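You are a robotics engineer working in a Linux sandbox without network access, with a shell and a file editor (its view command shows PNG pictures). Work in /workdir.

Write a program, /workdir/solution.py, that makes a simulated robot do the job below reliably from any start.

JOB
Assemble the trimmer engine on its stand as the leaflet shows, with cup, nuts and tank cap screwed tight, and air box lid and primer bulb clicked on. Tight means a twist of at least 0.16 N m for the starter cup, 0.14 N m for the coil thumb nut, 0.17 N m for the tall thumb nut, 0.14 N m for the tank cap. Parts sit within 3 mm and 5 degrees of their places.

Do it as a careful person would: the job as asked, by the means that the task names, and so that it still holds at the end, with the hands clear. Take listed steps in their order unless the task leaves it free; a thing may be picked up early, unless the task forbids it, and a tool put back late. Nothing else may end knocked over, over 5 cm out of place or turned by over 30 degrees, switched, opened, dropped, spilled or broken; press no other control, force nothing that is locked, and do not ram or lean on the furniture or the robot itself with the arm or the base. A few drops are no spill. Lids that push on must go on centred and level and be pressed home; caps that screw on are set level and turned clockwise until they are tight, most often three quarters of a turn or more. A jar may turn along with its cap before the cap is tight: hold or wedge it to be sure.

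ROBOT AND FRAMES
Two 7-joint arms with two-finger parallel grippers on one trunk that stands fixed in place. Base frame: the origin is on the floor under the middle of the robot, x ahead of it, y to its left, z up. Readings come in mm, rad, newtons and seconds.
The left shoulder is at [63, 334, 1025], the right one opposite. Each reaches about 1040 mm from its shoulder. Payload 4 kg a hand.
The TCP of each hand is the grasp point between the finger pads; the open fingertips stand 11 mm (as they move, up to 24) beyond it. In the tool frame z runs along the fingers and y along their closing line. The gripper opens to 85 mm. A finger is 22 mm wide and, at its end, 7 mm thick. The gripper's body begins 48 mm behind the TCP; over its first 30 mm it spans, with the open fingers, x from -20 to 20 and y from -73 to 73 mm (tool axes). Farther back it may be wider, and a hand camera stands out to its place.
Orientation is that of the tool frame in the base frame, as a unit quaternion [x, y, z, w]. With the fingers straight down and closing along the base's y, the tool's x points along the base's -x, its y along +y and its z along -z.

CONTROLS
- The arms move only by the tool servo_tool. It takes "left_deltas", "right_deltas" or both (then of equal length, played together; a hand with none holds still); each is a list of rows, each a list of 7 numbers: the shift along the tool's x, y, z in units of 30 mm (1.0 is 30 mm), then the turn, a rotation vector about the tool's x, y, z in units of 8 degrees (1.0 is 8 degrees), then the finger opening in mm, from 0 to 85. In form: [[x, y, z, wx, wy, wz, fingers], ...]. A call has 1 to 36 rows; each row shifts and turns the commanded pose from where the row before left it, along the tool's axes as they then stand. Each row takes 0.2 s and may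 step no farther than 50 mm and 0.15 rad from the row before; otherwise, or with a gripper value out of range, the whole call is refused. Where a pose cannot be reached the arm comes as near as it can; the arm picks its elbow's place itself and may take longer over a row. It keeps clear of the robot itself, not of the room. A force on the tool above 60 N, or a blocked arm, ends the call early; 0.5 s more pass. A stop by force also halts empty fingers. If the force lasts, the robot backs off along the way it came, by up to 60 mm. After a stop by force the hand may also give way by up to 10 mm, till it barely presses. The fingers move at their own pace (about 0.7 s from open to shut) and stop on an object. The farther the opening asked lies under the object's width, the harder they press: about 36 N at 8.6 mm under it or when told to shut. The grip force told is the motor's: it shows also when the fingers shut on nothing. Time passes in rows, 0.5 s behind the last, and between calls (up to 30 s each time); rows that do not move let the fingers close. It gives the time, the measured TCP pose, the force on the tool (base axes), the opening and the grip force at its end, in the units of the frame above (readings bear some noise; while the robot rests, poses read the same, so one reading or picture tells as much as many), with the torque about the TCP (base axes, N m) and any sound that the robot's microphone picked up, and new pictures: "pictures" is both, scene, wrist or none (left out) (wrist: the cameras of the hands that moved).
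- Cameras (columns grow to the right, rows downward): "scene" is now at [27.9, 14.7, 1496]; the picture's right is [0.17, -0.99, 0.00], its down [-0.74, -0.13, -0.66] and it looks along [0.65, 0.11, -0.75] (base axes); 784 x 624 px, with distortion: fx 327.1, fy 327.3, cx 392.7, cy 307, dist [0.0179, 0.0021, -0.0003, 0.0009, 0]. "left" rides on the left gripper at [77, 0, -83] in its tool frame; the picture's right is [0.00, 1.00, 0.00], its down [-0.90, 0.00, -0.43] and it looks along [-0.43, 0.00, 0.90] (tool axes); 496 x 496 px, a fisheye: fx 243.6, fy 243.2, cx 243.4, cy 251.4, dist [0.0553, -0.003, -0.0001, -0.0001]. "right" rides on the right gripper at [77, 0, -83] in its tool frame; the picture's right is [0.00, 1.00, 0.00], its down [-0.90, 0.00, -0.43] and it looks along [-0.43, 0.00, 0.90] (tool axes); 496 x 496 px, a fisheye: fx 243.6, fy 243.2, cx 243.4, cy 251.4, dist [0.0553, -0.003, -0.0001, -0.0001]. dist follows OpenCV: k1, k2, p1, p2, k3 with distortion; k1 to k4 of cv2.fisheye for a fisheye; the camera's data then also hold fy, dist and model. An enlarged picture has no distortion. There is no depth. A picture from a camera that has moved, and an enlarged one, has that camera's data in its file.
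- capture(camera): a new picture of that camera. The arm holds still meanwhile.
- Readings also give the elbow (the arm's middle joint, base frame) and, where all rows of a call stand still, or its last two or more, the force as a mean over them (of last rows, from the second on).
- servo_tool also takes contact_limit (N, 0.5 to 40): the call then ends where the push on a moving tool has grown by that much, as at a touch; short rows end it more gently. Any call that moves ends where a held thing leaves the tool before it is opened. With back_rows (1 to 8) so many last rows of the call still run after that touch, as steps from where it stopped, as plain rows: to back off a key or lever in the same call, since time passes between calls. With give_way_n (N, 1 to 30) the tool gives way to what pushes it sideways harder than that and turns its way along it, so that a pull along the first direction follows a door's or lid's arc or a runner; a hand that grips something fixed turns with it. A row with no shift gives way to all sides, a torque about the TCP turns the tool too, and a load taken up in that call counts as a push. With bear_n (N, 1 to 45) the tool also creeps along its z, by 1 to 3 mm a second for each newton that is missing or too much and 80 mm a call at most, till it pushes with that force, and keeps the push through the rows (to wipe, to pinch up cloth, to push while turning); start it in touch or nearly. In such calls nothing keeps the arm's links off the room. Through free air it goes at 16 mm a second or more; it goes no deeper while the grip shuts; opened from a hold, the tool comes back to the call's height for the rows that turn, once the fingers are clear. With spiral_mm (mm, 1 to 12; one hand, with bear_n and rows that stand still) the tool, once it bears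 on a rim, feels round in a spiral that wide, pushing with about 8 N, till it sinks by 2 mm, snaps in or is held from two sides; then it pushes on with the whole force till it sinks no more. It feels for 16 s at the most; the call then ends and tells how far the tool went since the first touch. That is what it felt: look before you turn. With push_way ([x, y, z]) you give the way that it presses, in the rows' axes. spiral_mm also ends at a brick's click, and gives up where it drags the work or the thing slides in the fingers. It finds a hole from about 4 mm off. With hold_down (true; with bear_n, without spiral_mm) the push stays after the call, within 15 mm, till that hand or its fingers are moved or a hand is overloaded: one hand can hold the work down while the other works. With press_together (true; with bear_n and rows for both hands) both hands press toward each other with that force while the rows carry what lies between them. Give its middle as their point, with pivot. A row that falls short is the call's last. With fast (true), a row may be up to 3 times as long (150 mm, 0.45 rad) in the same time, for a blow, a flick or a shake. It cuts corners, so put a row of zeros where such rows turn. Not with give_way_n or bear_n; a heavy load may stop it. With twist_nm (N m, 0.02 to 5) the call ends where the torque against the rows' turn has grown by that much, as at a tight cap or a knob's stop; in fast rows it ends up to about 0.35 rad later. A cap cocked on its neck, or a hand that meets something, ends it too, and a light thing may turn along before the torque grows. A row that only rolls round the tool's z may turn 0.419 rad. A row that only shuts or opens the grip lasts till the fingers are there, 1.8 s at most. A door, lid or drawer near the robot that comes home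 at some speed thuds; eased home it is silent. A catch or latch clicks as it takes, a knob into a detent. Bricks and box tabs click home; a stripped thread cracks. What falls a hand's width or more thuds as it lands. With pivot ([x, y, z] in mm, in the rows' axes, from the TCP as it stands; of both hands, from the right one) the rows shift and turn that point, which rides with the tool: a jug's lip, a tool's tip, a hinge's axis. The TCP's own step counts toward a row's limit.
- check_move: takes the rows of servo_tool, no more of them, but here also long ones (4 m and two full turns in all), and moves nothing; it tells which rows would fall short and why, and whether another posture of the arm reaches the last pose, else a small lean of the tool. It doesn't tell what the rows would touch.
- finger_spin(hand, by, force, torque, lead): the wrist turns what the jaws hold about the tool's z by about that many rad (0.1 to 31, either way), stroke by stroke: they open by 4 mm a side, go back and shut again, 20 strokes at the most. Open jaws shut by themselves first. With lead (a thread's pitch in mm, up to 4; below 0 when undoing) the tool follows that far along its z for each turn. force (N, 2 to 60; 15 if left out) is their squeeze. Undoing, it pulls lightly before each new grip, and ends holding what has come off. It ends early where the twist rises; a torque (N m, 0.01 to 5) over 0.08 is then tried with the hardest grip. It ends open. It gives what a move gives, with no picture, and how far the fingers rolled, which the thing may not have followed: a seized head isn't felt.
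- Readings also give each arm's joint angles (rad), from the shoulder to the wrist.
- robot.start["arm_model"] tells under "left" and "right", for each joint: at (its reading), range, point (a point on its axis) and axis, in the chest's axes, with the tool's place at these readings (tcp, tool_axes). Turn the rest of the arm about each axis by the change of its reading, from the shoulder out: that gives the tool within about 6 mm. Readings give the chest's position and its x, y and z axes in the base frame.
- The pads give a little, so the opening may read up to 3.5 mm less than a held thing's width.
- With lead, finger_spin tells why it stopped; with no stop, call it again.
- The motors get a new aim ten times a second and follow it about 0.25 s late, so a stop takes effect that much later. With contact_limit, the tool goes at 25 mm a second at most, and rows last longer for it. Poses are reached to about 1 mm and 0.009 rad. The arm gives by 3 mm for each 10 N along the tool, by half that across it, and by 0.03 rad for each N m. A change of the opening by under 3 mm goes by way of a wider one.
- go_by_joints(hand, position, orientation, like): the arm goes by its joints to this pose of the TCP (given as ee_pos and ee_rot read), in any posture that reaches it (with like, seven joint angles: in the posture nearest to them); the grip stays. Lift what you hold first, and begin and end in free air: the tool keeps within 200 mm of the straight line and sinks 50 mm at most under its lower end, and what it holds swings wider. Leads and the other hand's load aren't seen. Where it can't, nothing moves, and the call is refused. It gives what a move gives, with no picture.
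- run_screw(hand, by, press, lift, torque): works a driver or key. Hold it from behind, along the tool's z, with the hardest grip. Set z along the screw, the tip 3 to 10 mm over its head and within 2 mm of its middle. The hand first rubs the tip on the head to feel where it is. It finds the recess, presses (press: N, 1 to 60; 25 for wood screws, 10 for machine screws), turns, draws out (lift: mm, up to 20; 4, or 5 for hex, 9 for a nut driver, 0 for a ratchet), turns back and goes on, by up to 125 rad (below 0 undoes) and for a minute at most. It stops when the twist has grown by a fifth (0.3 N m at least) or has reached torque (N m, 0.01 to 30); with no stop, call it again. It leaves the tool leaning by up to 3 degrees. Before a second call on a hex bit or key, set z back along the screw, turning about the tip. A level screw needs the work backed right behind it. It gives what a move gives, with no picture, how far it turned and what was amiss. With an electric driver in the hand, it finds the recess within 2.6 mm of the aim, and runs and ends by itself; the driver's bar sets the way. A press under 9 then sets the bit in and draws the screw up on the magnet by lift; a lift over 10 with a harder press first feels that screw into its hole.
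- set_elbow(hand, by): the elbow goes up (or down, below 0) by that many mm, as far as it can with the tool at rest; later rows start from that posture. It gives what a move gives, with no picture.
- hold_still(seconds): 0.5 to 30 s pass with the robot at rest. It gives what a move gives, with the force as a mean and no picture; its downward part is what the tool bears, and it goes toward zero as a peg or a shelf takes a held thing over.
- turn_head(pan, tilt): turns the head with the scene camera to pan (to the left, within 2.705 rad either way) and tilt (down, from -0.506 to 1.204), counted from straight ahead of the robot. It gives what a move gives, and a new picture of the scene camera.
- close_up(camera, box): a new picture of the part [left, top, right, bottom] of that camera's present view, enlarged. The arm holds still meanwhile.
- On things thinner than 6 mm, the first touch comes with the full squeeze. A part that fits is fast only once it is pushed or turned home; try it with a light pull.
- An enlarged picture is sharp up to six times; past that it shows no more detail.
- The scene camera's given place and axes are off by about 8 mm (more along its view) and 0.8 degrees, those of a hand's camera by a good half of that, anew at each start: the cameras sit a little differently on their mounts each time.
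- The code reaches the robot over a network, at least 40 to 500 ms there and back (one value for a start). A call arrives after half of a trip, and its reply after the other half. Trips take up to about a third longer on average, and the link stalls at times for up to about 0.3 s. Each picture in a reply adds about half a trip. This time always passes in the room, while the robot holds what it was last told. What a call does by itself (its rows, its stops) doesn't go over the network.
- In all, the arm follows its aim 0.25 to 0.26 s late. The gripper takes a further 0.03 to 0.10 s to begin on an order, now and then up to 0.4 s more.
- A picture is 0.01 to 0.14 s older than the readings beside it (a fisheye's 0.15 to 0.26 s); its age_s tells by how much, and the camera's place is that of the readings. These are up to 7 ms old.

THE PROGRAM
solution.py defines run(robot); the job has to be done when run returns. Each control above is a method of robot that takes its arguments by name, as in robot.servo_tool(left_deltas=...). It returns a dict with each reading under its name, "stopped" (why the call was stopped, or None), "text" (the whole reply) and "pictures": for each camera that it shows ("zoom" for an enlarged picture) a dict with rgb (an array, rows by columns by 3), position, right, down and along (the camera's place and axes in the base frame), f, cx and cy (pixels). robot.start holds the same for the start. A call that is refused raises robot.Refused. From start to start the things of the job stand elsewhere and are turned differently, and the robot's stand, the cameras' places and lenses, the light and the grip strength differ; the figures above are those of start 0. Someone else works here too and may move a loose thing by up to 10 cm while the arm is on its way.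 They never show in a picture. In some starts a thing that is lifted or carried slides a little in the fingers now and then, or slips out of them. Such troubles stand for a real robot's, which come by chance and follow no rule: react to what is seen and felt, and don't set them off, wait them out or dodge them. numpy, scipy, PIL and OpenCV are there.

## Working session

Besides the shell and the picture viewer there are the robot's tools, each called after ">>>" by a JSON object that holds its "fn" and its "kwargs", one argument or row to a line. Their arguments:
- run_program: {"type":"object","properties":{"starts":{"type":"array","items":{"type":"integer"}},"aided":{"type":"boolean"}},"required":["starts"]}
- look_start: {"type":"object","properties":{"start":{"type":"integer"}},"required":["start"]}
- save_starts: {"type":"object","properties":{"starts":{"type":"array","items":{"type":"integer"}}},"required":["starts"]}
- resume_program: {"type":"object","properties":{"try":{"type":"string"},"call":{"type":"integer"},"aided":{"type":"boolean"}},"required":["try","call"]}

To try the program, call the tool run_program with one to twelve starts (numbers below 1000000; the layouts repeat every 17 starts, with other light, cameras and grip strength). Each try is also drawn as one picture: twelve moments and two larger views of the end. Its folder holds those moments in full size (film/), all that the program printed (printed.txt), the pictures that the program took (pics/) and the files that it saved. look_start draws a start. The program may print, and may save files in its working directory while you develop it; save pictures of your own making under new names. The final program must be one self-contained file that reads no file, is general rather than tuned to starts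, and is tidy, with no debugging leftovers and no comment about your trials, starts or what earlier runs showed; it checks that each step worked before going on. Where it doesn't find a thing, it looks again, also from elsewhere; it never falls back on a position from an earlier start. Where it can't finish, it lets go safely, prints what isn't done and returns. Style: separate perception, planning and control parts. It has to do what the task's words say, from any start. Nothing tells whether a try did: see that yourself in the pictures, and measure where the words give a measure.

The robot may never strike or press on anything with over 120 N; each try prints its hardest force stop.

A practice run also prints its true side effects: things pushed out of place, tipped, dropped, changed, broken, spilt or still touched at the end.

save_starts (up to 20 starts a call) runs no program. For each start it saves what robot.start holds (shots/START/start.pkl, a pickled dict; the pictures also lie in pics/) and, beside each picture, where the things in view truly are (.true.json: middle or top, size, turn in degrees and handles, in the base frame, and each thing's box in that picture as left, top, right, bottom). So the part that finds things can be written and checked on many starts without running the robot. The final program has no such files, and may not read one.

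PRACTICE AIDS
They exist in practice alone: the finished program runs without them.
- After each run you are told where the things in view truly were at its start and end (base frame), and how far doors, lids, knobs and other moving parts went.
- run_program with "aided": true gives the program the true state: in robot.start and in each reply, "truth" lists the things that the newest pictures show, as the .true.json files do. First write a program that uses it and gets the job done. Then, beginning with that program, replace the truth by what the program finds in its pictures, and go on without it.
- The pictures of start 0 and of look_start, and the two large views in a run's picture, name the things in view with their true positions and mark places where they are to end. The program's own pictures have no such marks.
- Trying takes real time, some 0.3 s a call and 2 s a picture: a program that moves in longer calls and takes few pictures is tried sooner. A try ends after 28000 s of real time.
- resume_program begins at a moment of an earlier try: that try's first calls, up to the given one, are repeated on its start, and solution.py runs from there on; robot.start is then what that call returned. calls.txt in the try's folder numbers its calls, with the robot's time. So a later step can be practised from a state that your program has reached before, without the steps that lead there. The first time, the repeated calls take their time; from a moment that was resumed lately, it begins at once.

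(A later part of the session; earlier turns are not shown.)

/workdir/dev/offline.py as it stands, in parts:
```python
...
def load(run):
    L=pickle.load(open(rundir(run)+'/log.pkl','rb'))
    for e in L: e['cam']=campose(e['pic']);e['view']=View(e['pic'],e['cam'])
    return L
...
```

>>> {"fn": "run_program", "kwargs": {
  "starts": [61,62,63,64,65]
}}

```text
start 61: the program ran to its end; ended at 1806 s after 766 calls; force stops 0; side effects: none; picture: runs/046_start61/film.png
truly, at the start (base frame, mm): finned flywheel middle [568.0, 322.0, 754.0], turned -101.0 degrees; coil spacer middle [529.0, 171.0, 745.0], turned -102.0 degrees; coil spacer middle [596.0, 170.0, 745.0], turned -101.0 degrees; ignition coil middle [575.0, -107.0, 749.0], turned -104.0 degrees; fan cover middle [763.0, 370.0, 771.0], turned -94.0 degrees; pull starter middle [785.0, -171.0, 756.0], turned -102.0 degrees; pleated filter middle [661.0, -122.0, 749.0], turned -76.0 degrees; tank mount middle [619.0, 404.0, 749.0], turned -115.0 degrees; tank mount middle [522.0, 460.0, 749.0], turned -53.0 degrees; fuel tank middle [782.0, 535.0, 773.0], turned -119.0 degrees; starter cup middle [560.0, 224.0, 748.0], turned -103.0 degrees; coil thumb nut middle [520.0, 90.0, 751.0], turned -95.0 degrees; coil thumb nut middle [565.0, 14.0, 751.0], turned -104.0 degrees; tall thumb nut middle [629.0, -324.0, 752.0], turned -98.0 degrees; tall thumb nut middle [789.0, -349.0, 752.0], turned -77.0 degrees; air box lid middle [626.0, -235.0, 750.0], turned -113.0 degrees
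truly, at the end (base frame, mm): finned flywheel middle [695.0, 100.0, 817.0], turned -125.0 degrees; coil spacer middle [757.0, 74.0, 805.0], turned -152.0 degrees; ignition coil middle [757.0, 100.0, 819.0], turned -91.0 degrees; fan cover middle [716.0, 100.0, 831.0], turned -90.0 degrees; pull starter middle [682.0, 100.0, 869.0], turned -90.0 degrees; pleated filter middle [761.0, -16.0, 795.0], turned -90.0 degrees; tank mount middle [769.0, 222.0, 769.0], turned -135.0 degrees; tank mount middle [661.0, 222.0, 769.0], turned -90.0 degrees; fuel tank middle [715.0, 222.0, 801.0], turned -91.0 degrees; starter cup middle [695.0, 100.0, 840.0], turned -95.0 degrees; coil thumb nut middle [757.0, 74.0, 829.0], turned -82.0 degrees; coil thumb nut middle [757.0, 126.0, 829.0], turned -91.0 degrees; tall thumb nut middle [695.0, 36.0, 871.0], turned -44.0 degrees; tall thumb nut middle [695.0, 164.0, 871.0], turned -71.0 degrees; air box lid middle [761.0, -16.0, 799.0], turned -89.0 degrees; primer bulb middle [691.0, -16.0, 796.0], turned -38.0 degrees
starter cup: the left arm did not get there (stopped in row 9 (left hand): the held thing left the tool; the commanded pose is now the measured one)
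starter cup: the fingers did not shut on it
starter cup: tightened to 0.26 N m or more
coil thumb nut: tightened to 0.22 N m or more
coil thumb nut: the left arm did not get there (stopped in row 12 (left hand): the held thing left the tool; the commanded pose is now the measured one)
coil thumb nut: tightened to 0.22 N m or more
primer bulb: clicked on
air box lid: clicked on
tank cap: tightened to 0.22 N m or more
tall thumb nut: tightened to 0.27 N m or more
tall thumb nut: tightened to 0.27 N m or more
The engine is assembled.

start 62: the program ran to its end; ended at 1729 s after 706 calls; force stops 0; side effects: none; picture: runs/046_start62/film.png
truly, at the start (base frame, mm): finned flywheel middle [580.0, 328.0, 754.0], turned -76.0 degrees; coil spacer middle [557.0, 77.0, 745.0], turned -126.0 degrees; coil spacer middle [534.0, 25.0, 745.0], turned -113.0 degrees; ignition coil middle [560.0, -118.0, 749.0], turned -83.0 degrees; fan cover middle [756.0, 347.0, 771.0], turned -112.0 degrees; pull starter middle [794.0, -164.0, 756.0], turned -87.0 degrees; pleated filter middle [684.0, -154.0, 749.0], turned -79.0 degrees; tank mount middle [531.0, 431.0, 749.0], turned -117.0 degrees; tank mount middle [611.0, 462.0, 749.0], turned -127.0 degrees; fuel tank middle [762.0, 503.0, 773.0], turned -95.0 degrees; starter cup middle [534.0, 215.0, 748.0], turned -76.0 degrees; coil thumb nut middle [514.0, 157.0, 751.0], turned -92.0 degrees; coil thumb nut middle [608.0, 65.0, 751.0], turned -124.0 degrees; tall thumb nut middle [791.0, -344.0, 752.0], turned -97.0 degrees; tall thumb nut middle [715.0, -352.0, 752.0], turned -106.0 degrees; air box lid middle [656.0, -233.0, 750.0], turned -75.0 degrees
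truly, at the end (base frame, mm): finned flywheel middle [695.0, 100.0, 817.0], turned -96.0 degrees; coil spacer middle [757.0, 74.0, 805.0], turned -116.0 degrees; coil spacer middle [757.0, 126.0, 805.0], turned -45.0 degrees; ignition coil middle [757.0, 100.0, 819.0], turned -90.0 degrees; fan cover middle [715.0, 99.0, 831.0], turned -90.0 degrees; pull starter middle [681.0, 100.0, 869.0], turned -90.0 degrees; pleated filter middle [761.0, -16.0, 795.0], turned -91.0 degrees; tank mount middle [661.0, 222.0, 769.0], turned -135.0 degrees; tank mount middle [769.0, 222.0, 769.0], turned -136.0 degrees; fuel tank middle [715.0, 222.0, 801.0], turned -91.0 degrees; starter cup middle [695.0, 100.0, 840.0], turned -58.0 degrees; coil thumb nut middle [757.0, 126.0, 829.0], turned -91.0 degrees; coil thumb nut middle [757.0, 74.0, 829.0], turned -157.0 degrees; tall thumb nut middle [695.0, 164.0, 871.0], turned -78.0 degrees; tall thumb nut middle [695.0, 36.0, 871.0], turned -52.0 degrees; air box lid middle [761.0, -16.0, 799.0], turned -90.0 degrees
starter cup: tightened to 0.26 N m or more
coil thumb nut: tightened to 0.22 N m or more
coil thumb nut: tightened to 0.22 N m or more
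primer bulb: clicked on
air box lid: clicked on
tank cap: tightened to 0.22 N m or more
tall thumb nut: tightened to 0.27 N m or more
tall thumb nut: tightened to 0.27 N m or more
The engine is assembled.

start 63: the program ran to its end; ended at 1727 s after 763 calls; force stops 0; side effects: none; picture: runs/046_start63/film.png
truly, at the start (base frame, mm): finned flywheel middle [557.0, 314.0, 754.0], turned -93.0 degrees; coil spacer middle [527.0, 132.0, 745.0], turned -73.0 degrees; coil spacer middle [542.0, 67.0, 745.0], turned -95.0 degrees; ignition coil middle [548.0, -143.0, 749.0], turned -67.0 degrees; fan cover middle [769.0, 344.0, 771.0], turned -85.0 degrees; pull starter middle [805.0, -165.0, 756.0], turned -104.0 degrees; pleated filter middle [554.0, 0.0, 749.0], turned -126.0 degrees; tank mount middle [568.0, 411.0, 749.0], turned -117.0 degrees; tank mount middle [573.0, 553.0, 749.0], turned -127.0 degrees; fuel tank middle [827.0, 512.0, 773.0], turned -97.0 degrees; starter cup middle [532.0, 218.0, 748.0], turned -102.0 degrees; coil thumb nut middle [619.0, -6.0, 751.0], turned -120.0 degrees; coil thumb nut middle [599.0, -70.0, 751.0], turned -102.0 degrees; tall thumb nut middle [709.0, -295.0, 752.0], turned -76.0 degrees; tall thumb nut middle [758.0, -324.0, 752.0], turned -83.0 degrees; air box lid middle [641.0, -221.0, 750.0], turned -78.0 degrees
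truly, at the end (base frame, mm): finned flywheel middle [695.0, 100.0, 817.0], turned -113.0 degrees; coil spacer middle [757.0, 126.0, 805.0], turned -64.0 degrees; coil spacer middle [756.0, 74.0, 805.0], turned -86.0 degrees; ignition coil middle [757.0, 100.0, 819.0], turned -90.0 degrees; fan cover middle [716.0, 99.0, 831.0], turned -90.0 degrees; pull starter middle [682.0, 101.0, 869.0], turned -90.0 degrees; pleated filter middle [761.0, -16.0, 795.0], turned -90.0 degrees; tank mount middle [769.0, 222.0, 769.0], turned -136.0 degrees; tank mount middle [661.0, 222.0, 769.0], turned -172.0 degrees; fuel tank middle [715.0, 222.0, 801.0], turned -91.0 degrees; starter cup middle [695.0, 100.0, 840.0], turned -82.0 degrees; coil thumb nut middle [757.0, 74.0, 829.0], turned -113.0 degrees; coil thumb nut middle [757.0, 126.0, 829.0], turned -90.0 degrees; tall thumb nut middle [695.0, 36.0, 871.0], turned -163.0 degrees; tall thumb nut middle [695.0, 164.0, 871.0], turned -64.0 degrees; air box lid middle [761.0, -16.0, 799.0], turned -90.0 degrees
starter cup: tightened to 0.26 N m or more
coil thumb nut: tightened to 0.22 N m or more
coil thumb nut: tightened to 0.22 N m or more
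primer bulb: clicked on
air box lid: clicked on
tank cap: tightened to 0.22 N m or more
tall thumb nut: tightened to 0.27 N m or more
tall thumb nut: the right arm did not get there (stopped in row 17 (right hand): the held thing left the tool; the commanded pose is now the measured one)
tall thumb nut: tightened to 0.27 N m or more
The engine is assembled.

start 64: the program ran to its end; ended at 1815 s after 702 calls; force stops 0; side effects: none; picture: runs/046_start64/film.png
truly, at the start (base frame, mm): finned flywheel middle [629.0, 360.0, 754.0], turned -93.0 degrees; coil spacer middle [617.0, 229.0, 745.0], turned -52.0 degrees; coil spacer middle [601.0, 157.0, 745.0], turned -59.0 degrees; ignition coil middle [576.0, -77.0, 749.0], turned -95.0 degrees; fan cover middle [766.0, 375.0, 771.0], turned -90.0 degrees; pull starter middle [847.0, -182.0, 756.0], turned -65.0 degrees; pleated filter middle [708.0, -85.0, 749.0], turned -64.0 degrees; tank mount middle [630.0, 435.0, 749.0], turned -72.0 degrees; tank mount middle [566.0, 501.0, 749.0], turned -96.0 degrees; fuel tank middle [746.0, 516.0, 773.0], turned -115.0 degrees; starter cup middle [530.0, 231.0, 748.0], turned -94.0 degrees; coil thumb nut middle [615.0, 39.0, 751.0], turned -90.0 degrees; coil thumb nut middle [578.0, 60.0, 751.0], turned -80.0 degrees; tall thumb nut middle [655.0, -324.0, 752.0], turned -97.0 degrees; tall thumb nut middle [803.0, -338.0, 752.0], turned -83.0 degrees; air box lid middle [703.0, -217.0, 750.0], turned -122.0 degrees
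truly, at the end (base frame, mm): finned flywheel middle [694.0, 100.0, 817.0], turned -114.0 degrees; coil spacer middle [757.0, 74.0, 805.0], turned -16.0 degrees; coil spacer middle [757.0, 126.0, 805.0], turned -68.0 degrees; ignition coil middle [758.0, 101.0, 819.0], turned -90.0 degrees; fan cover middle [716.0, 100.0, 831.0], turned -90.0 degrees; pull starter middle [682.0, 99.0, 869.0], turned -90.0 degrees; pleated filter middle [761.0, -16.0, 795.0], turned -90.0 degrees; tank mount middle [769.0, 222.0, 769.0], turned -90.0 degrees; tank mount middle [661.0, 222.0, 769.0], turned -131.0 degrees; fuel tank middle [715.0, 222.0, 801.0], turned -91.0 degrees; starter cup middle [695.0, 100.0, 840.0], turned -69.0 degrees; coil thumb nut middle [757.0, 74.0, 829.0], turned -92.0 degrees; coil thumb nut middle [757.0, 126.0, 829.0], turned -91.0 degrees; tall thumb nut middle [695.0, 36.0, 871.0], turned -39.0 degrees; tall thumb nut middle [695.0, 164.0, 871.0], turned -87.0 degrees; air box lid middle [761.0, -16.0, 799.0], turned -90.0 degrees
starter cup: tightened to 0.26 N m or more
coil thumb nut: tightened to 0.22 N m or more
coil thumb nut: tightened to 0.22 N m or more
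primer bulb: clicked on
air box lid: clicked on
tank cap: tightened to 0.22 N m or more
tall thumb nut: tightened to 0.27 N m or more
tall thumb nut: tightened to 0.27 N m or more
The engine is assembled.

start 65: the program ran to its end; ended at 1887 s after 744 calls; force stops 0; side effects: none; picture: runs/046_start65/film.png
truly, at the start (base frame, mm): finned flywheel middle [610.0, 317.0, 754.0], turned -87.0 degrees; coil spacer middle [533.0, 190.0, 745.0], turned -114.0 degrees; coil spacer middle [562.0, 66.0, 745.0], turned -107.0 degrees; ignition coil middle [534.0, -118.0, 749.0], turned -70.0 degrees; fan cover middle [773.0, 323.0, 771.0], turned -84.0 degrees; pull starter middle [782.0, -169.0, 756.0], turned -100.0 degrees; pleated filter middle [654.0, -126.0, 749.0], turned -97.0 degrees; tank mount middle [661.0, 453.0, 749.0], turned -91.0 degrees; tank mount middle [601.0, 548.0, 749.0], turned -125.0 degrees; fuel tank middle [817.0, 540.0, 773.0], turned -112.0 degrees; starter cup middle [607.0, 226.0, 748.0], turned -79.0 degrees; coil thumb nut middle [615.0, 94.0, 751.0], turned -79.0 degrees; coil thumb nut middle [586.0, 3.0, 751.0], turned -55.0 degrees; tall thumb nut middle [669.0, -307.0, 752.0], turned -79.0 degrees; tall thumb nut middle [759.0, -350.0, 752.0], turned -59.0 degrees; air box lid middle [622.0, -203.0, 750.0], turned -106.0 degrees
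truly, at the end (base frame, mm): finned flywheel middle [695.0, 100.0, 817.0], turned -103.0 degrees; coil spacer middle [757.0, 126.0, 805.0], turned -114.0 degrees; coil spacer middle [757.0, 74.0, 805.0], turned -110.0 degrees; ignition coil middle [757.0, 100.0, 819.0], turned -91.0 degrees; fan cover middle [715.0, 100.0, 831.0], turned -90.0 degrees; pull starter middle [682.0, 100.0, 869.0], turned -90.0 degrees; pleated filter middle [761.0, -16.0, 795.0], turned -90.0 degrees; tank mount middle [661.0, 222.0, 769.0], turned -98.0 degrees; tank mount middle [769.0, 222.0, 769.0], turned -177.0 degrees; fuel tank middle [715.0, 222.0, 801.0], turned -91.0 degrees; starter cup middle [695.0, 100.0, 840.0], turned -70.0 degrees; coil thumb nut middle [757.0, 74.0, 829.0], turned -92.0 degrees; coil thumb nut middle [757.0, 126.0, 829.0], turned -47.0 degrees; tall thumb nut middle [695.0, 36.0, 871.0], turned -24.0 degrees; tall thumb nut middle [695.0, 164.0, 871.0], turned -45.0 degrees; air box lid middle [761.0, -16.0, 800.0], turned -90.0 degrees
starter cup: tightened to 0.26 N m or more
coil spacer: it is not where it was
coil thumb nut: tightened to 0.22 N m or more
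coil thumb nut: tightened to 0.22 N m or more
primer bulb: clicked on
air box lid: clicked on
fuel tank: it strays from its pin
tank cap: tightened to 0.22 N m or more
tall thumb nut: tightened to 0.27 N m or more
tall thumb nut: tightened to 0.27 N m or more
The engine is assembled.
```

```bash
cd /workdir/dev && cat mont.py | head -20; cat plist.py; cat > fin.py <<'EOF'
import sys,glob,json,numpy as np
from PIL import Image,ImageDraw
# crops of the program's own pictures round given points: the last hand picture aimed at each, and the last scene picture
def cams(run):
    for f in sorted(glob.glob(f'/workdir/runs/{run}/pics/*_zoom.json'),key=lambda f:int(f.split('/')[-1].split('_')[0])):
        yield f[:-5]+'.png',json.load(open(f))
def crop(f,c,p,r):
    d=np.array(p)-c['position']; z=d@c['along']; u=c['cx']+c['f']*(d@c['right'])/z; v=c['cy']+c['f']*(d@c['down'])/z; s=c['f']*r/z
    return Image.open(f).crop((u-s,v-s,u+s,v+s)).resize((300,300))
def aimed(c,p):
    d=np.array(p)-c['position']; z=d@c['along']; return z>0 and np.linalg.norm(d-z*np.array(c['along'])),z
runs=sys.argv[1:]; out=Image.new('RGB',(1500,300*len(runs)))
for j,run in enumerate(runs):
    cs=list(cams(run))
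    for i,(p,r,tol,near,which) in enumerate((((757,74,805),75,8,1,-1),((691,-16,796),35,8,1,-1),((761,-16,799),55,8,1,-1),((715,222,829),70,8,1,-1),((700,100,800),190,90,0,-1))):
        hit=[(f,c) for f,c in cs if aimed(c,p)[0] and aimed(c,p)[0]<tol and (aimed(c,p)[1]<400)==bool(near)]
        if hit: out.paste(crop(*hit[which],p,r),(300*i,300*j))
    ImageDraw.Draw(out).text((4,300*j+4),run,fill='yellow')
out.save('m.png')
EOF
python3 fin.py 046_start6{1,2,3,4,5}
```

```text
import sys,cv2,numpy as np
def mont(files,out,cols=3,rot=False,size=None,label=True):
    ims=[]
    for f in files:
        im=cv2.imread(f) if isinstance(f,str) else f
        if rot: im=cv2.rotate(im,cv2.ROTATE_180)
        if size:
            k=size/max(im.shape[:2]); im=cv2.resize(im,None,fx=k,fy=k,interpolation=cv2.INTER_AREA if k<1 else cv2.INTER_CUBIC)
        if label and isinstance(f,str): cv2.putText(im,f.split('/')[-1][:3],(3,16),0,0.55,(0,0,255),2)
        ims.append(im)
    H=max(i.shape[0] for i in ims);W=max(i.shape[1] for i in ims)
    rows=(len(ims)+cols-1)//cols
    M=np.zeros((rows*H,cols*W,3),np.uint8)
    for k,im in enumerate(ims): M[k//cols*H:k//cols*H+im.shape[0],k%cols*W:k%cols*W+im.shape[1]]=im
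    cv2.imwrite(out,M)
if __name__=='__main__':
    import glob,argparse
    a=argparse.ArgumentParser();a.add_argument('run');a.add_argument('ids',nargs='+');a.add_argument('-c',type=int,default=3);a.add_argument('-r',action='store_true');a.add_argument('-s',type=int);a.add_argument('-o',default='/workdir/dev/m.png')
    a=a.parse_args()
    d=glob.glob(f'/workdir/runs/{int(a.run):03d}_*')[0]
"""plist.py RUN : lists a run's pictures with call number, time, camera place and where it aims"""
import sys,glob,json,os,numpy as np
run='/workdir/runs/'+sys.argv[1]
calls=[l.split() for l in open(run+'/calls.txt')]
pc=[c for c in calls if c[3] in('close_up','turn_head')]
pics=[p for p in sorted(glob.glob(run+'/pics/*.png'),key=lambda p:int(os.path.basename(p).split('_')[0])) if '/000_' not in p]
a,b=int(sys.argv[2]),int(sys.argv[3])
for c,p in zip(pc,pics):
    n=int(os.path.basename(p).split('_')[0])
    if a<=n<=b:
        d=json.load(open(p[:-3]+'json')); e=np.array(d['position']); u=np.array(d['along']); t=e+u*(770-e[2])/u[2]
        print(n,'call',c[0],c[1],'head' if e[2]>1400 else e.round().astype(int),t[:2].round().astype(int))
```

View /workdir/dev/m.png

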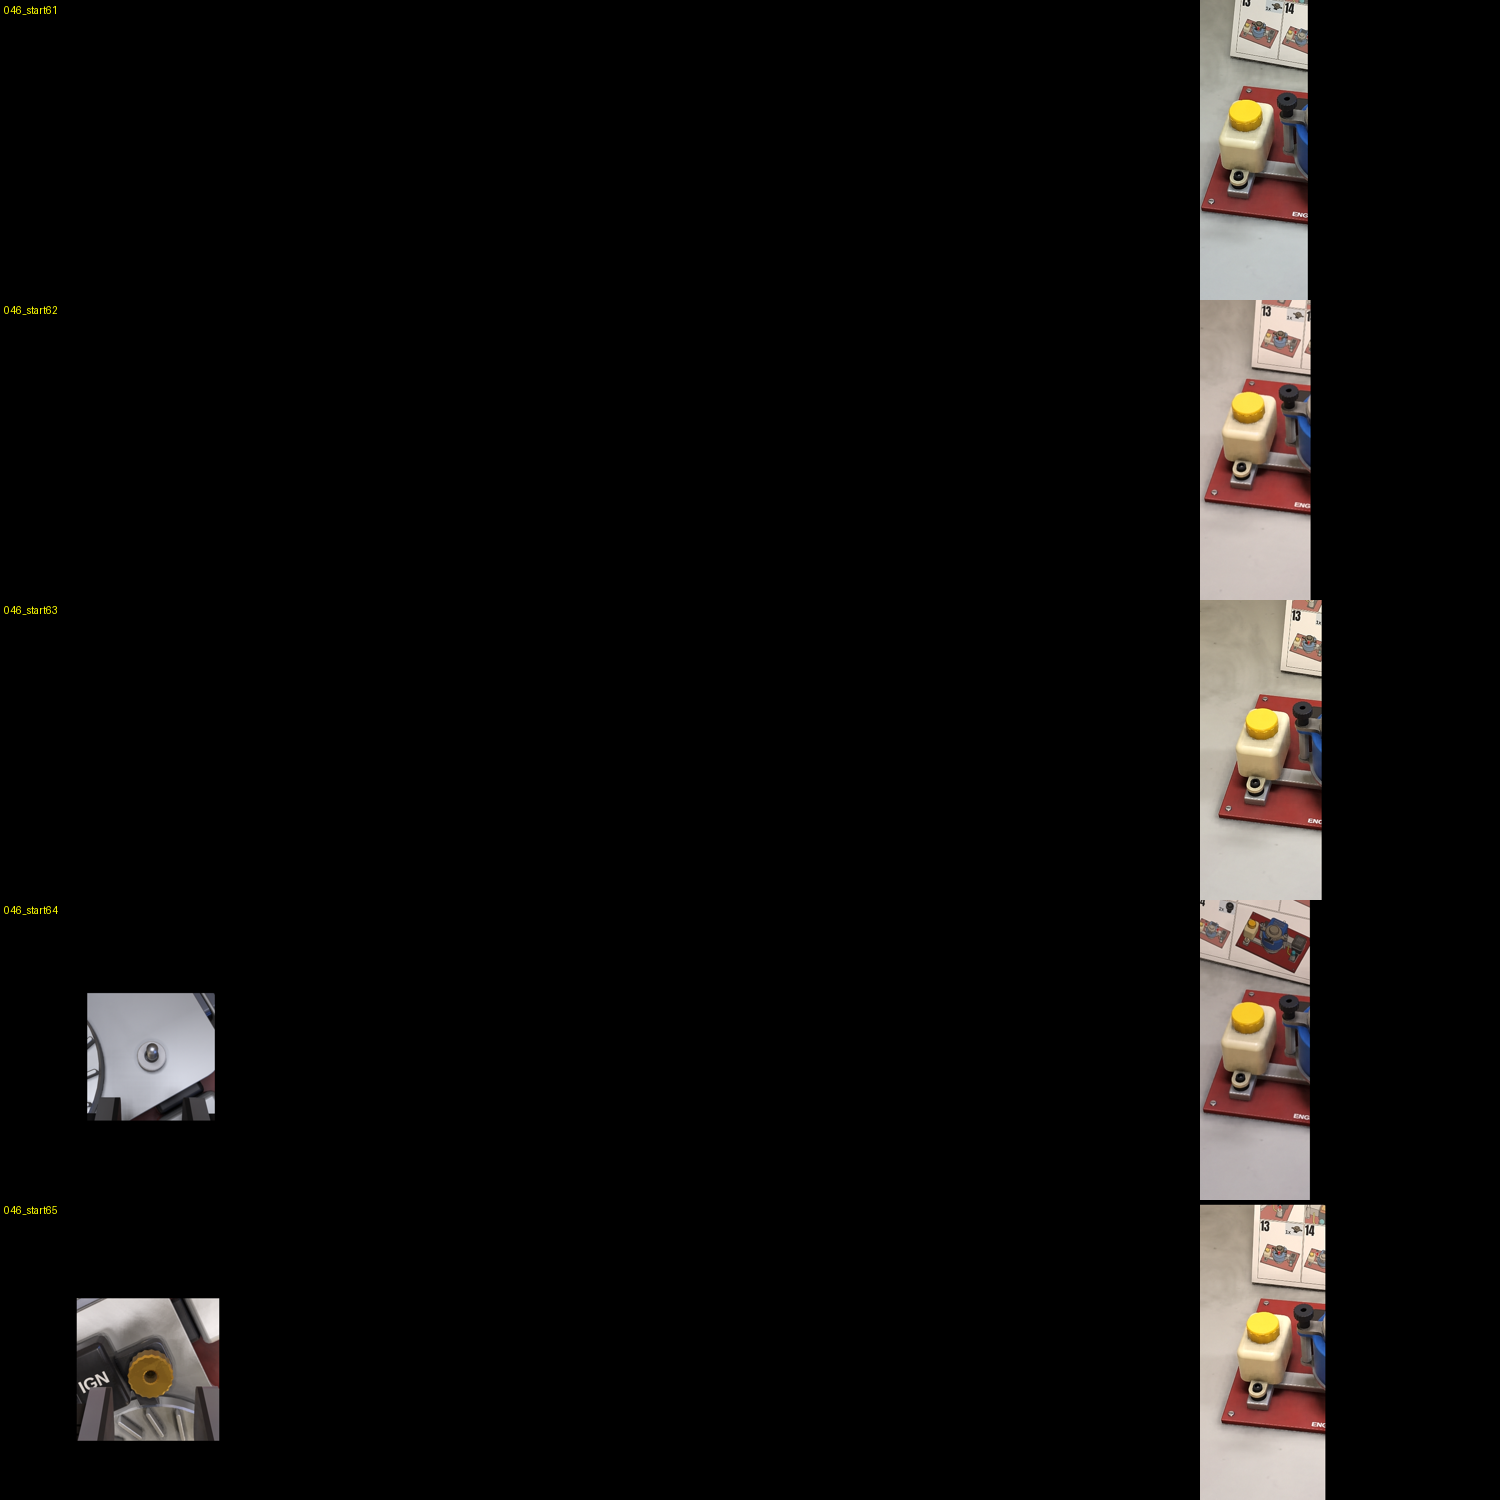

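```bash
cd /workdir/dev && cat > fin.py <<'EOF'
import sys,glob,json,numpy as np
from PIL import Image,ImageDraw
def cams(run):
    for f in sorted(glob.glob(f'/workdir/runs/{run}/pics/*_zoom.json'),key=lambda f:int(f.split('/')[-1].split('_')[0])):
        g=f[:-5]+'.png'; yield g,json.load(open(f)),Image.open(g).size
def proj(c,p):
    d=np.array(p)-c['position']; z=d@c['along']; return c['cx']+c['f']*(d@c['right'])/z, c['cy']+c['f']*(d@c['down'])/z, z
runs=sys.argv[1:]; N=260; out=Image.new('RGB',(6*N,N*len(runs)))
for j,run in enumerate(runs):
    cs=list(cams(run))
    for i,(p,r,tol,near,which) in enumerate((((757,74,805),30,5,1,0),((757,126,805),30,5,1,0),((691,-16,796),32,9,1,-1),((761,-16,799),55,9,1,-1),((715,222,829),40,9,1,-1),((700,100,800),190,70,0,-1))):
        hit=[]
        for f,c,(w,h) in cs:
            u,v,z=proj(c,p)
            if z>0 and (z<400)==bool(near) and np.hypot(u-w/2,v-h/2)*z/c['f']<tol+4: hit.append((f,u,v,c['f']*r/z))
        if hit:
            f,u,v,s=hit[which]; out.paste(Image.open(f).crop((u-s,v-s,u+s,v+s)).resize((N,N)),(N*i,N*j))
    ImageDraw.Draw(out).text((4,N*j+4),run,fill='red')
out.save('m.png')
EOF
python3 fin.py 046_start6{1,2,3,4,5}
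```

```text
(no output)
```

View /workdir/dev/m.png

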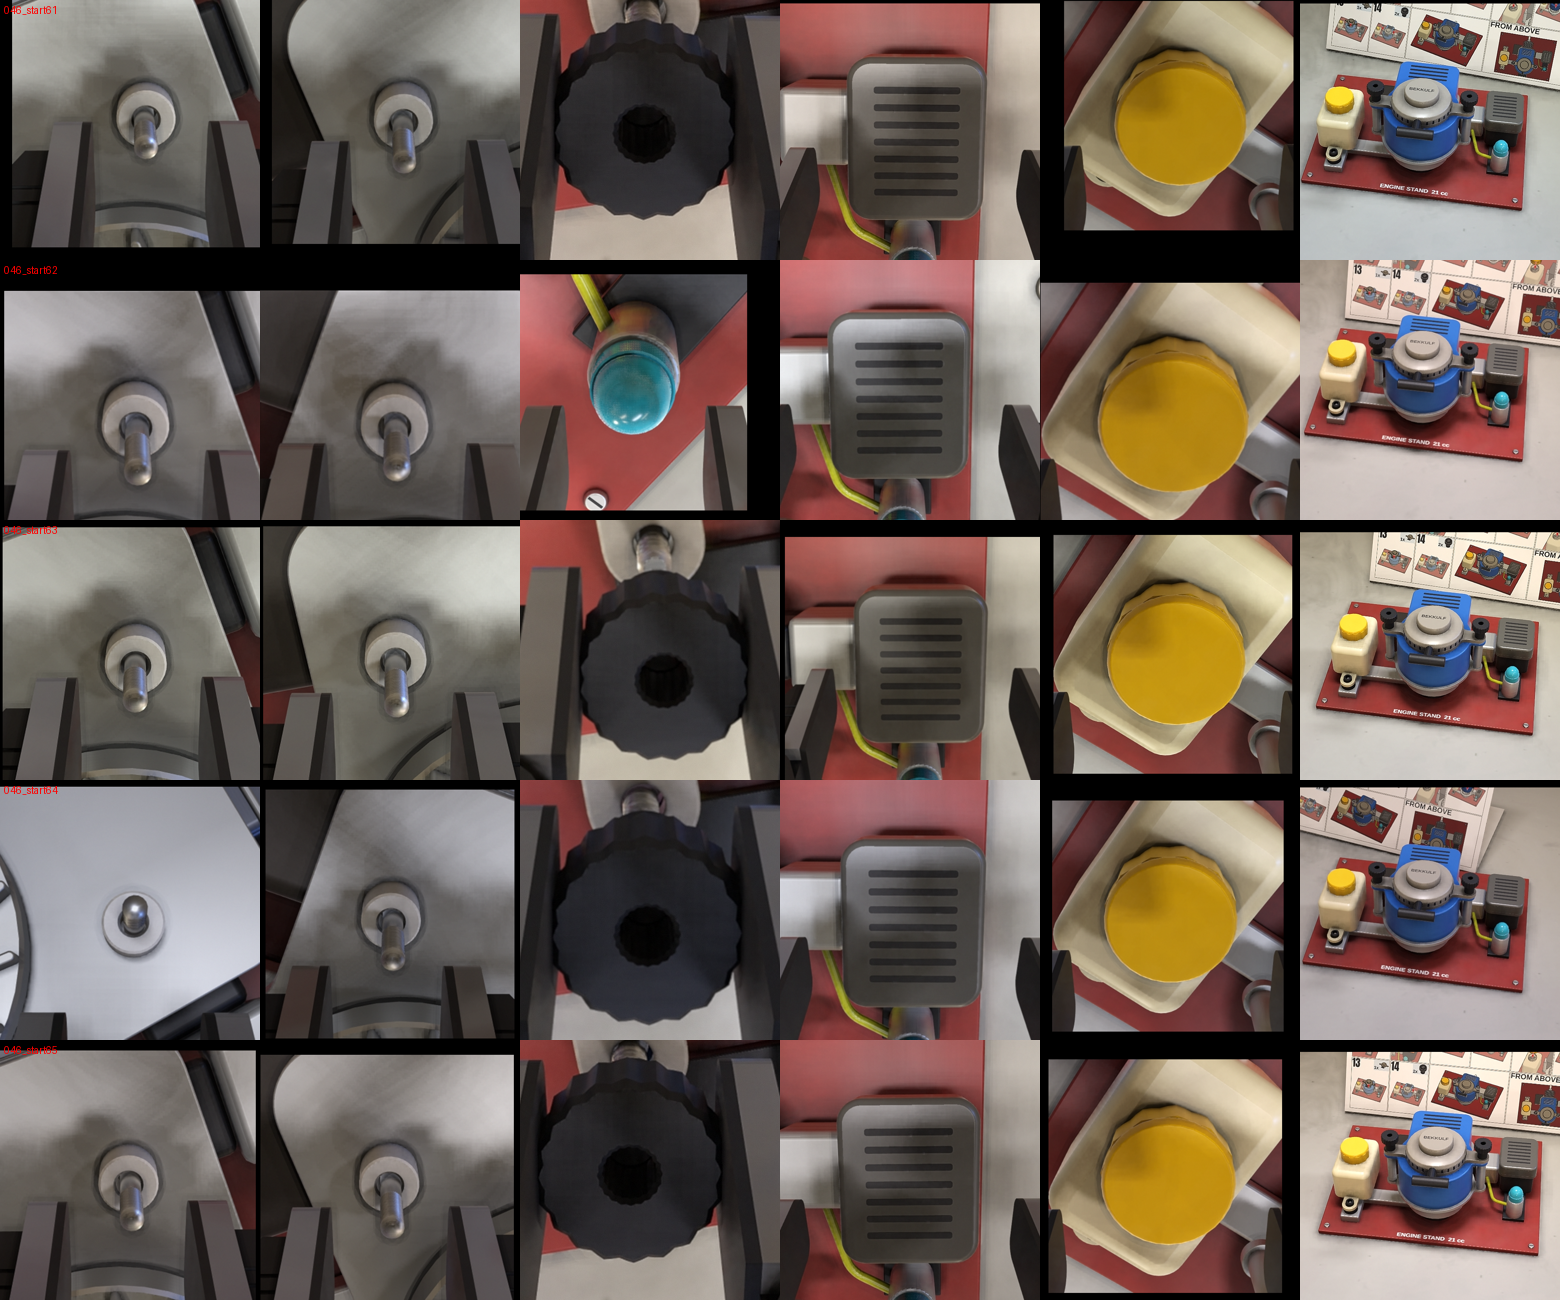

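>>> {"fn": "run_program", "kwargs": {
  "starts": [66,67,68,69,70]
}}

```text
start 66: the program ran to its end; ended at 2113 s after 765 calls; force stops 0; side effects: none; picture: runs/047_start66/film.png
truly, at the start (base frame, mm): finned flywheel middle [617.0, 363.0, 754.0], turned -89.0 degrees; coil spacer middle [618.0, 32.0, 745.0], turned -81.0 degrees; coil spacer middle [579.0, -22.0, 745.0], turned -56.0 degrees; ignition coil middle [542.0, -145.0, 749.0], turned -97.0 degrees; fan cover middle [762.0, 331.0, 771.0], turned -80.0 degrees; pull starter middle [807.0, -175.0, 756.0], turned -91.0 degrees; pleated filter middle [699.0, -98.0, 749.0], turned -85.0 degrees; tank mount middle [624.0, 473.0, 749.0], turned -115.0 degrees; tank mount middle [542.0, 499.0, 749.0], turned -94.0 degrees; fuel tank middle [847.0, 530.0, 773.0], turned -60.0 degrees; starter cup middle [554.0, 260.0, 748.0], turned -70.0 degrees; coil thumb nut middle [545.0, 62.0, 751.0], turned -71.0 degrees; coil thumb nut middle [518.0, 1.0, 751.0], turned -70.0 degrees; tall thumb nut middle [641.0, -335.0, 752.0], turned -116.0 degrees; tall thumb nut middle [738.0, -305.0, 752.0], turned -104.0 degrees; air box lid middle [642.0, -195.0, 750.0], turned -80.0 degrees
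truly, at the end (base frame, mm): finned flywheel middle [695.0, 100.0, 817.0], turned -109.0 degrees; coil spacer middle [757.0, 126.0, 805.0], turned -65.0 degrees; coil spacer middle [757.0, 74.0, 805.0], turned -45.0 degrees; ignition coil middle [758.0, 100.0, 819.0], turned -90.0 degrees; fan cover middle [715.0, 99.0, 831.0], turned -90.0 degrees; pull starter middle [681.0, 99.0, 869.0], turned -90.0 degrees; pleated filter middle [761.0, -16.0, 795.0], turned -90.0 degrees; tank mount middle [769.0, 222.0, 769.0], turned -134.0 degrees; tank mount middle [661.0, 222.0, 769.0], turned -137.0 degrees; fuel tank middle [715.0, 222.0, 801.0], turned -91.0 degrees; starter cup middle [695.0, 100.0, 840.0], turned -52.0 degrees; coil thumb nut middle [757.0, 126.0, 829.0], turned -64.0 degrees; coil thumb nut middle [757.0, 74.0, 829.0], turned -43.0 degrees; tall thumb nut middle [695.0, 36.0, 871.0], turned -39.0 degrees; tall thumb nut middle [695.0, 164.0, 871.0], turned -126.0 degrees; air box lid middle [761.0, -16.0, 799.0], turned -91.0 degrees
starter cup: tightened to 0.26 N m or more
ignition coil: it is not where it was
coil thumb nut: tightened to 0.22 N m or more
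coil thumb nut: tightened to 0.22 N m or more
primer bulb: clicked on
air box lid: clicked on
tank cap: tightened to 0.22 N m or more
fan cover: it slipped out of the fingers
tall thumb nut: it sits oddly in the fingers
tall thumb nut: tightened to 0.27 N m or more
tall thumb nut: tightened to 0.27 N m or more
The engine is assembled.

start 67: the program ran to its end; ended at 1773 s after 723 calls; force stops 0; side effects: none; picture: runs/047_start67/film.png
truly, at the start (base frame, mm): finned flywheel middle [575.0, 349.0, 754.0], turned -91.0 degrees; coil spacer middle [513.0, 95.0, 745.0], turned -75.0 degrees; coil spacer middle [595.0, 123.0, 745.0], turned -109.0 degrees; ignition coil middle [581.0, -98.0, 749.0], turned -83.0 degrees; fan cover middle [750.0, 361.0, 771.0], turned -103.0 degrees; pull starter middle [788.0, -133.0, 756.0], turned -94.0 degrees; pleated filter middle [658.0, -119.0, 749.0], turned -91.0 degrees; tank mount middle [552.0, 450.0, 749.0], turned -108.0 degrees; tank mount middle [635.0, 574.0, 749.0], turned -102.0 degrees; fuel tank middle [746.0, 555.0, 773.0], turned -105.0 degrees; starter cup middle [580.0, 231.0, 748.0], turned -100.0 degrees; coil thumb nut middle [596.0, 69.0, 751.0], turned -74.0 degrees; coil thumb nut middle [618.0, -1.0, 751.0], turned -103.0 degrees; tall thumb nut middle [713.0, -317.0, 752.0], turned -85.0 degrees; tall thumb nut middle [800.0, -294.0, 752.0], turned -128.0 degrees; air box lid middle [638.0, -194.0, 750.0], turned -71.0 degrees
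truly, at the end (base frame, mm): finned flywheel middle [695.0, 100.0, 817.0], turned -111.0 degrees; coil spacer middle [756.0, 74.0, 805.0], turned -58.0 degrees; coil spacer middle [757.0, 126.0, 805.0], turned -80.0 degrees; ignition coil middle [757.0, 100.0, 819.0], turned -89.0 degrees; fan cover middle [716.0, 99.0, 831.0], turned -90.0 degrees; pull starter middle [681.0, 99.0, 869.0], turned -90.0 degrees; pleated filter middle [761.0, -16.0, 795.0], turned -90.0 degrees; tank mount middle [769.0, 222.0, 769.0], turned -137.0 degrees; tank mount middle [661.0, 222.0, 769.0], turned -136.0 degrees; fuel tank middle [715.0, 222.0, 801.0], turned -91.0 degrees; starter cup middle [695.0, 100.0, 840.0], turned -81.0 degrees; coil thumb nut middle [757.0, 126.0, 829.0], turned -76.0 degrees; coil thumb nut middle [757.0, 74.0, 829.0], turned -90.0 degrees; tall thumb nut middle [695.0, 36.0, 871.0], turned -26.0 degrees; tall thumb nut middle [695.0, 164.0, 871.0], turned -137.0 degrees; air box lid middle [761.0, -16.0, 799.0], turned -90.0 degrees
starter cup: tightened to 0.26 N m or more
coil spacer: the fingers did not shut on it
coil thumb nut: tightened to 0.22 N m or more
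coil thumb nut: tightened to 0.22 N m or more
primer bulb: clicked on
air box lid: clicked on
tank cap: tightened to 0.22 N m or more
tall thumb nut: tightened to 0.27 N m or more
tall thumb nut: tightened to 0.27 N m or more
The engine is assembled.

start 68: the program ran to its end; ended at 1812 s after 726 calls; force stops 0; side effects: none; picture: runs/047_start68/film.png
truly, at the start (base frame, mm): finned flywheel middle [601.0, 340.0, 754.0], turned -71.0 degrees; coil spacer middle [579.0, 146.0, 745.0], turned -87.0 degrees; coil spacer middle [609.0, -23.0, 745.0], turned -116.0 degrees; ignition coil middle [540.0, -74.0, 749.0], turned -75.0 degrees; fan cover middle [770.0, 343.0, 771.0], turned -95.0 degrees; pull starter middle [782.0, -135.0, 756.0], turned -82.0 degrees; pleated filter middle [660.0, -91.0, 749.0], turned -95.0 degrees; tank mount middle [623.0, 445.0, 749.0], turned -109.0 degrees; tank mount middle [641.0, 565.0, 749.0], turned -112.0 degrees; fuel tank middle [753.0, 500.0, 773.0], turned -98.0 degrees; starter cup middle [540.0, 243.0, 748.0], turned -104.0 degrees; coil thumb nut middle [516.0, 136.0, 751.0], turned -110.0 degrees; coil thumb nut middle [517.0, 67.0, 751.0], turned -129.0 degrees; tall thumb nut middle [706.0, -309.0, 752.0], turned -94.0 degrees; tall thumb nut middle [891.0, -301.0, 752.0], turned -60.0 degrees; air box lid middle [629.0, -199.0, 750.0], turned -75.0 degrees
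truly, at the end (base frame, mm): finned flywheel middle [695.0, 100.0, 817.0], turned -94.0 degrees; coil spacer middle [757.0, 126.0, 805.0], turned -88.0 degrees; coil spacer middle [757.0, 74.0, 805.0], turned -135.0 degrees; ignition coil middle [757.0, 100.0, 819.0], turned -90.0 degrees; fan cover middle [715.0, 100.0, 831.0], turned -89.0 degrees; pull starter middle [682.0, 101.0, 869.0], turned -90.0 degrees; pleated filter middle [761.0, -16.0, 795.0], turned -90.0 degrees; tank mount middle [661.0, 222.0, 769.0], turned -136.0 degrees; tank mount middle [769.0, 222.0, 769.0], turned -136.0 degrees; fuel tank middle [715.0, 222.0, 801.0], turned -91.0 degrees; starter cup middle [695.0, 100.0, 840.0], turned -101.0 degrees; coil thumb nut middle [757.0, 126.0, 829.0], turned -112.0 degrees; coil thumb nut middle [757.0, 74.0, 829.0], turned 168.0 degrees; tall thumb nut middle [695.0, 36.0, 871.0], turned -40.0 degrees; tall thumb nut middle [695.0, 164.0, 871.0], turned -44.0 degrees; air box lid middle [761.0, -16.0, 799.0], turned -89.0 degrees
starter cup: it is not where it was
starter cup: tightened to 0.26 N m or more
coil thumb nut: tightened to 0.22 N m or more
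coil thumb nut: the left arm did not get there (stopped in row 12 (left hand): the held thing left the tool; the commanded pose is now the measured one)
coil thumb nut: tightened to 0.22 N m or more
primer bulb: clicked on
air box lid: clicked on
tank cap: tightened to 0.22 N m or more
tall thumb nut: tightened to 0.27 N m or more
tall thumb nut: tightened to 0.27 N m or more
The engine is assembled.

start 69: the program ran to its end; ended at 1849 s after 755 calls; force stops 0; side effects: none; picture: runs/047_start69/film.png
truly, at the start (base frame, mm): finned flywheel middle [568.0, 331.0, 754.0], turned -118.0 degrees; coil spacer middle [616.0, 202.0, 745.0], turned -87.0 degrees; coil spacer middle [569.0, 114.0, 745.0], turned -106.0 degrees; ignition coil middle [534.0, -108.0, 749.0], turned -81.0 degrees; fan cover middle [772.0, 367.0, 771.0], turned -85.0 degrees; pull starter middle [779.0, -144.0, 756.0], turned -86.0 degrees; pleated filter middle [647.0, -102.0, 749.0], turned -125.0 degrees; tank mount middle [511.0, 449.0, 749.0], turned -104.0 degrees; tank mount middle [652.0, 446.0, 749.0], turned -99.0 degrees; fuel tank middle [756.0, 524.0, 773.0], turned -87.0 degrees; starter cup middle [563.0, 206.0, 748.0], turned -89.0 degrees; coil thumb nut middle [609.0, 95.0, 751.0], turned -122.0 degrees; coil thumb nut middle [588.0, -12.0, 751.0], turned -63.0 degrees; tall thumb nut middle [869.0, -182.0, 752.0], turned -79.0 degrees; tall thumb nut middle [722.0, -306.0, 752.0], turned -59.0 degrees; air box lid middle [632.0, -251.0, 750.0], turned -76.0 degrees
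truly, at the end (base frame, mm): finned flywheel middle [695.0, 100.0, 817.0], turned -138.0 degrees; coil spacer middle [757.0, 74.0, 805.0], turned -100.0 degrees; coil spacer middle [757.0, 126.0, 805.0], turned -88.0 degrees; ignition coil middle [757.0, 100.0, 819.0], turned -90.0 degrees; fan cover middle [716.0, 100.0, 831.0], turned -90.0 degrees; pull starter middle [682.0, 99.0, 869.0], turned -90.0 degrees; pleated filter middle [761.0, -16.0, 795.0], turned -90.0 degrees; tank mount middle [661.0, 222.0, 769.0], turned -136.0 degrees; tank mount middle [769.0, 222.0, 769.0], turned -136.0 degrees; fuel tank middle [715.0, 222.0, 801.0], turned -91.0 degrees; starter cup middle [695.0, 100.0, 840.0], turned -68.0 degrees; coil thumb nut middle [757.0, 74.0, 829.0], turned -133.0 degrees; coil thumb nut middle [757.0, 126.0, 829.0], turned -44.0 degrees; tall thumb nut middle [695.0, 36.0, 871.0], turned -32.0 degrees; tall thumb nut middle [695.0, 164.0, 871.0], turned -72.0 degrees; air box lid middle [761.0, -16.0, 799.0], turned -90.0 degrees
starter cup: tightened to 0.26 N m or more
coil spacer: it is not where it was
coil thumb nut: tightened to 0.22 N m or more
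coil thumb nut: tightened to 0.22 N m or more
primer bulb: clicked on
air box lid: clicked on
fuel tank: it strays from its pin
tank cap: tightened to 0.22 N m or more
tall thumb nut: tightened to 0.27 N m or more
tall thumb nut: tightened to 0.27 N m or more
The engine is assembled.

start 70: the program ran to its end; ended at 1948 s after 778 calls; force stops 0; side effects: none; picture: runs/047_start70/film.png
truly, at the start (base frame, mm): finned flywheel middle [572.0, 323.0, 754.0], turned -86.0 degrees; coil spacer middle [614.0, 167.0, 745.0], turned -77.0 degrees; coil spacer middle [559.0, 156.0, 745.0], turned -55.0 degrees; ignition coil middle [543.0, -85.0, 749.0], turned -97.0 degrees; fan cover middle [728.0, 344.0, 771.0], turned -71.0 degrees; pull starter middle [841.0, -159.0, 756.0], turned -88.0 degrees; pleated filter middle [727.0, -145.0, 749.0], turned -117.0 degrees; tank mount middle [615.0, 471.0, 749.0], turned -127.0 degrees; tank mount middle [545.0, 511.0, 749.0], turned -95.0 degrees; fuel tank middle [867.0, 515.0, 773.0], turned -72.0 degrees; starter cup middle [536.0, 221.0, 748.0], turned -88.0 degrees; coil thumb nut middle [581.0, 40.0, 751.0], turned -84.0 degrees; coil thumb nut middle [602.0, -93.0, 751.0], turned -75.0 degrees; tall thumb nut middle [750.0, -331.0, 752.0], turned -57.0 degrees; tall thumb nut middle [694.0, -343.0, 752.0], turned -80.0 degrees; air box lid middle [662.0, -252.0, 750.0], turned -113.0 degrees
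truly, at the end (base frame, mm): finned flywheel middle [695.0, 100.0, 817.0], turned -107.0 degrees; coil spacer middle [757.0, 74.0, 805.0], turned -66.0 degrees; coil spacer middle [757.0, 126.0, 805.0], turned -51.0 degrees; ignition coil middle [758.0, 101.0, 819.0], turned -90.0 degrees; fan cover middle [716.0, 99.0, 831.0], turned -90.0 degrees; pull starter middle [682.0, 101.0, 869.0], turned -90.0 degrees; pleated filter middle [761.0, -16.0, 795.0], turned -90.0 degrees; tank mount middle [769.0, 222.0, 769.0], turned -135.0 degrees; tank mount middle [661.0, 222.0, 769.0], turned -136.0 degrees; fuel tank middle [715.0, 222.0, 801.0], turned -91.0 degrees; starter cup middle [695.0, 100.0, 840.0], turned -69.0 degrees; coil thumb nut middle [757.0, 126.0, 829.0], turned -79.0 degrees; coil thumb nut middle [757.0, 74.0, 829.0], turned -41.0 degrees; tall thumb nut middle [695.0, 164.0, 871.0], turned -41.0 degrees; tall thumb nut middle [695.0, 36.0, 871.0], turned -22.0 degrees; air box lid middle [761.0, -16.0, 799.0], turned -90.0 degrees
starter cup: tightened to 0.26 N m or more
coil thumb nut: tightened to 0.22 N m or more
coil thumb nut: tightened to 0.22 N m or more
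primer bulb: clicked on
air filter: it strays from its pin
air box lid: clicked on
tank mount: the fingers did not shut on it
fuel tank: the left arm did not get there (stopped in row 9 (left hand): the held thing left the tool; the commanded pose is now the measured one)
tank cap: tightened to 0.22 N m or more
tall thumb nut: tightened to 0.27 N m or more
tall thumb nut: tightened to 0.27 N m or more
The engine is assembled.
```

```bash
cd /workdir/dev && sed -i 's/((691,-16,796),32,9,1,-1)/((691,-16,796),32,5,1,0)/' fin.py && python3 fin.py 047_start{66,67,68,69,70}; md5sum ../solution.py ../runs/04[67]_*/solution.py | cut -c1-32 | sort | uniq -c; grep -nE "^(import|from) " ../solution.py; grep -nE "#" ../solution.py | grep -iE "start [0-9]|run |trial|try |debug" ; head -24 ../solution.py; cat ../runs/04[67]_*/printed.txt | grep -vE "tightened|clicked on|assembled" | cut -c1-110 | sort | uniq -c
```

```text
     11 961ffe4870b0c296600a83ace8813656
1:import math
2:from contextlib import suppress
3:from dataclasses import dataclass, replace
4:from functools import cached_property, lru_cache
5:from itertools import islice, product, takewhile
6:from operator import attrgetter, itemgetter
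8:import cv2
9:import numpy as np
10:from scipy.spatial import ConvexHull
11:from scipy.spatial.transform import Rotation
import math
from contextlib import suppress
from dataclasses import dataclass, replace
from functools import cached_property, lru_cache
from itertools import islice, product, takewhile
from operator import attrgetter, itemgetter

import cv2
import numpy as np
from scipy.spatial import ConvexHull
from scipy.spatial.transform import Rotation

# ======================================================================
# Geometry: poses are 4x4 matrices, lengths are in mm, angles in degrees
# ======================================================================

UP = np.array([0.0, 0.0, 1.0])
first = itemgetter(0)


def frame(position=(0, 0, 0), rotation=None):
    pose = np.eye(4)
    pose[:3, 3] = position
    if rotation is not None:
      1 air filter: it strays from its pin
      2 coil spacer: it is not where it was
      1 coil spacer: the fingers did not shut on it
      2 coil thumb nut: the left arm did not get there (stopped in row 12 (left hand): the held thing left the tool; t
      1 fan cover: it slipped out of the fingers
      2 fuel tank: it strays from its pin
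      1 fuel tank: the left arm did not get there (stopped in row 9 (left hand): the held thing left the tool; the com
      1 ignition coil: it is not where it was
      1 starter cup: it is not where it was
      1 starter cup: the fingers did not shut on it
      1 starter cup: the left arm did not get there (stopped in row 9 (left hand): the held thing left the tool; the c
      1 tall thumb nut: it sits oddly in the fingers
      1 tall thumb nut: the right arm did not get there (stopped in row 17 (right hand): the held thing left the tool;
      1 tank mount: the fingers did not shut on it
```

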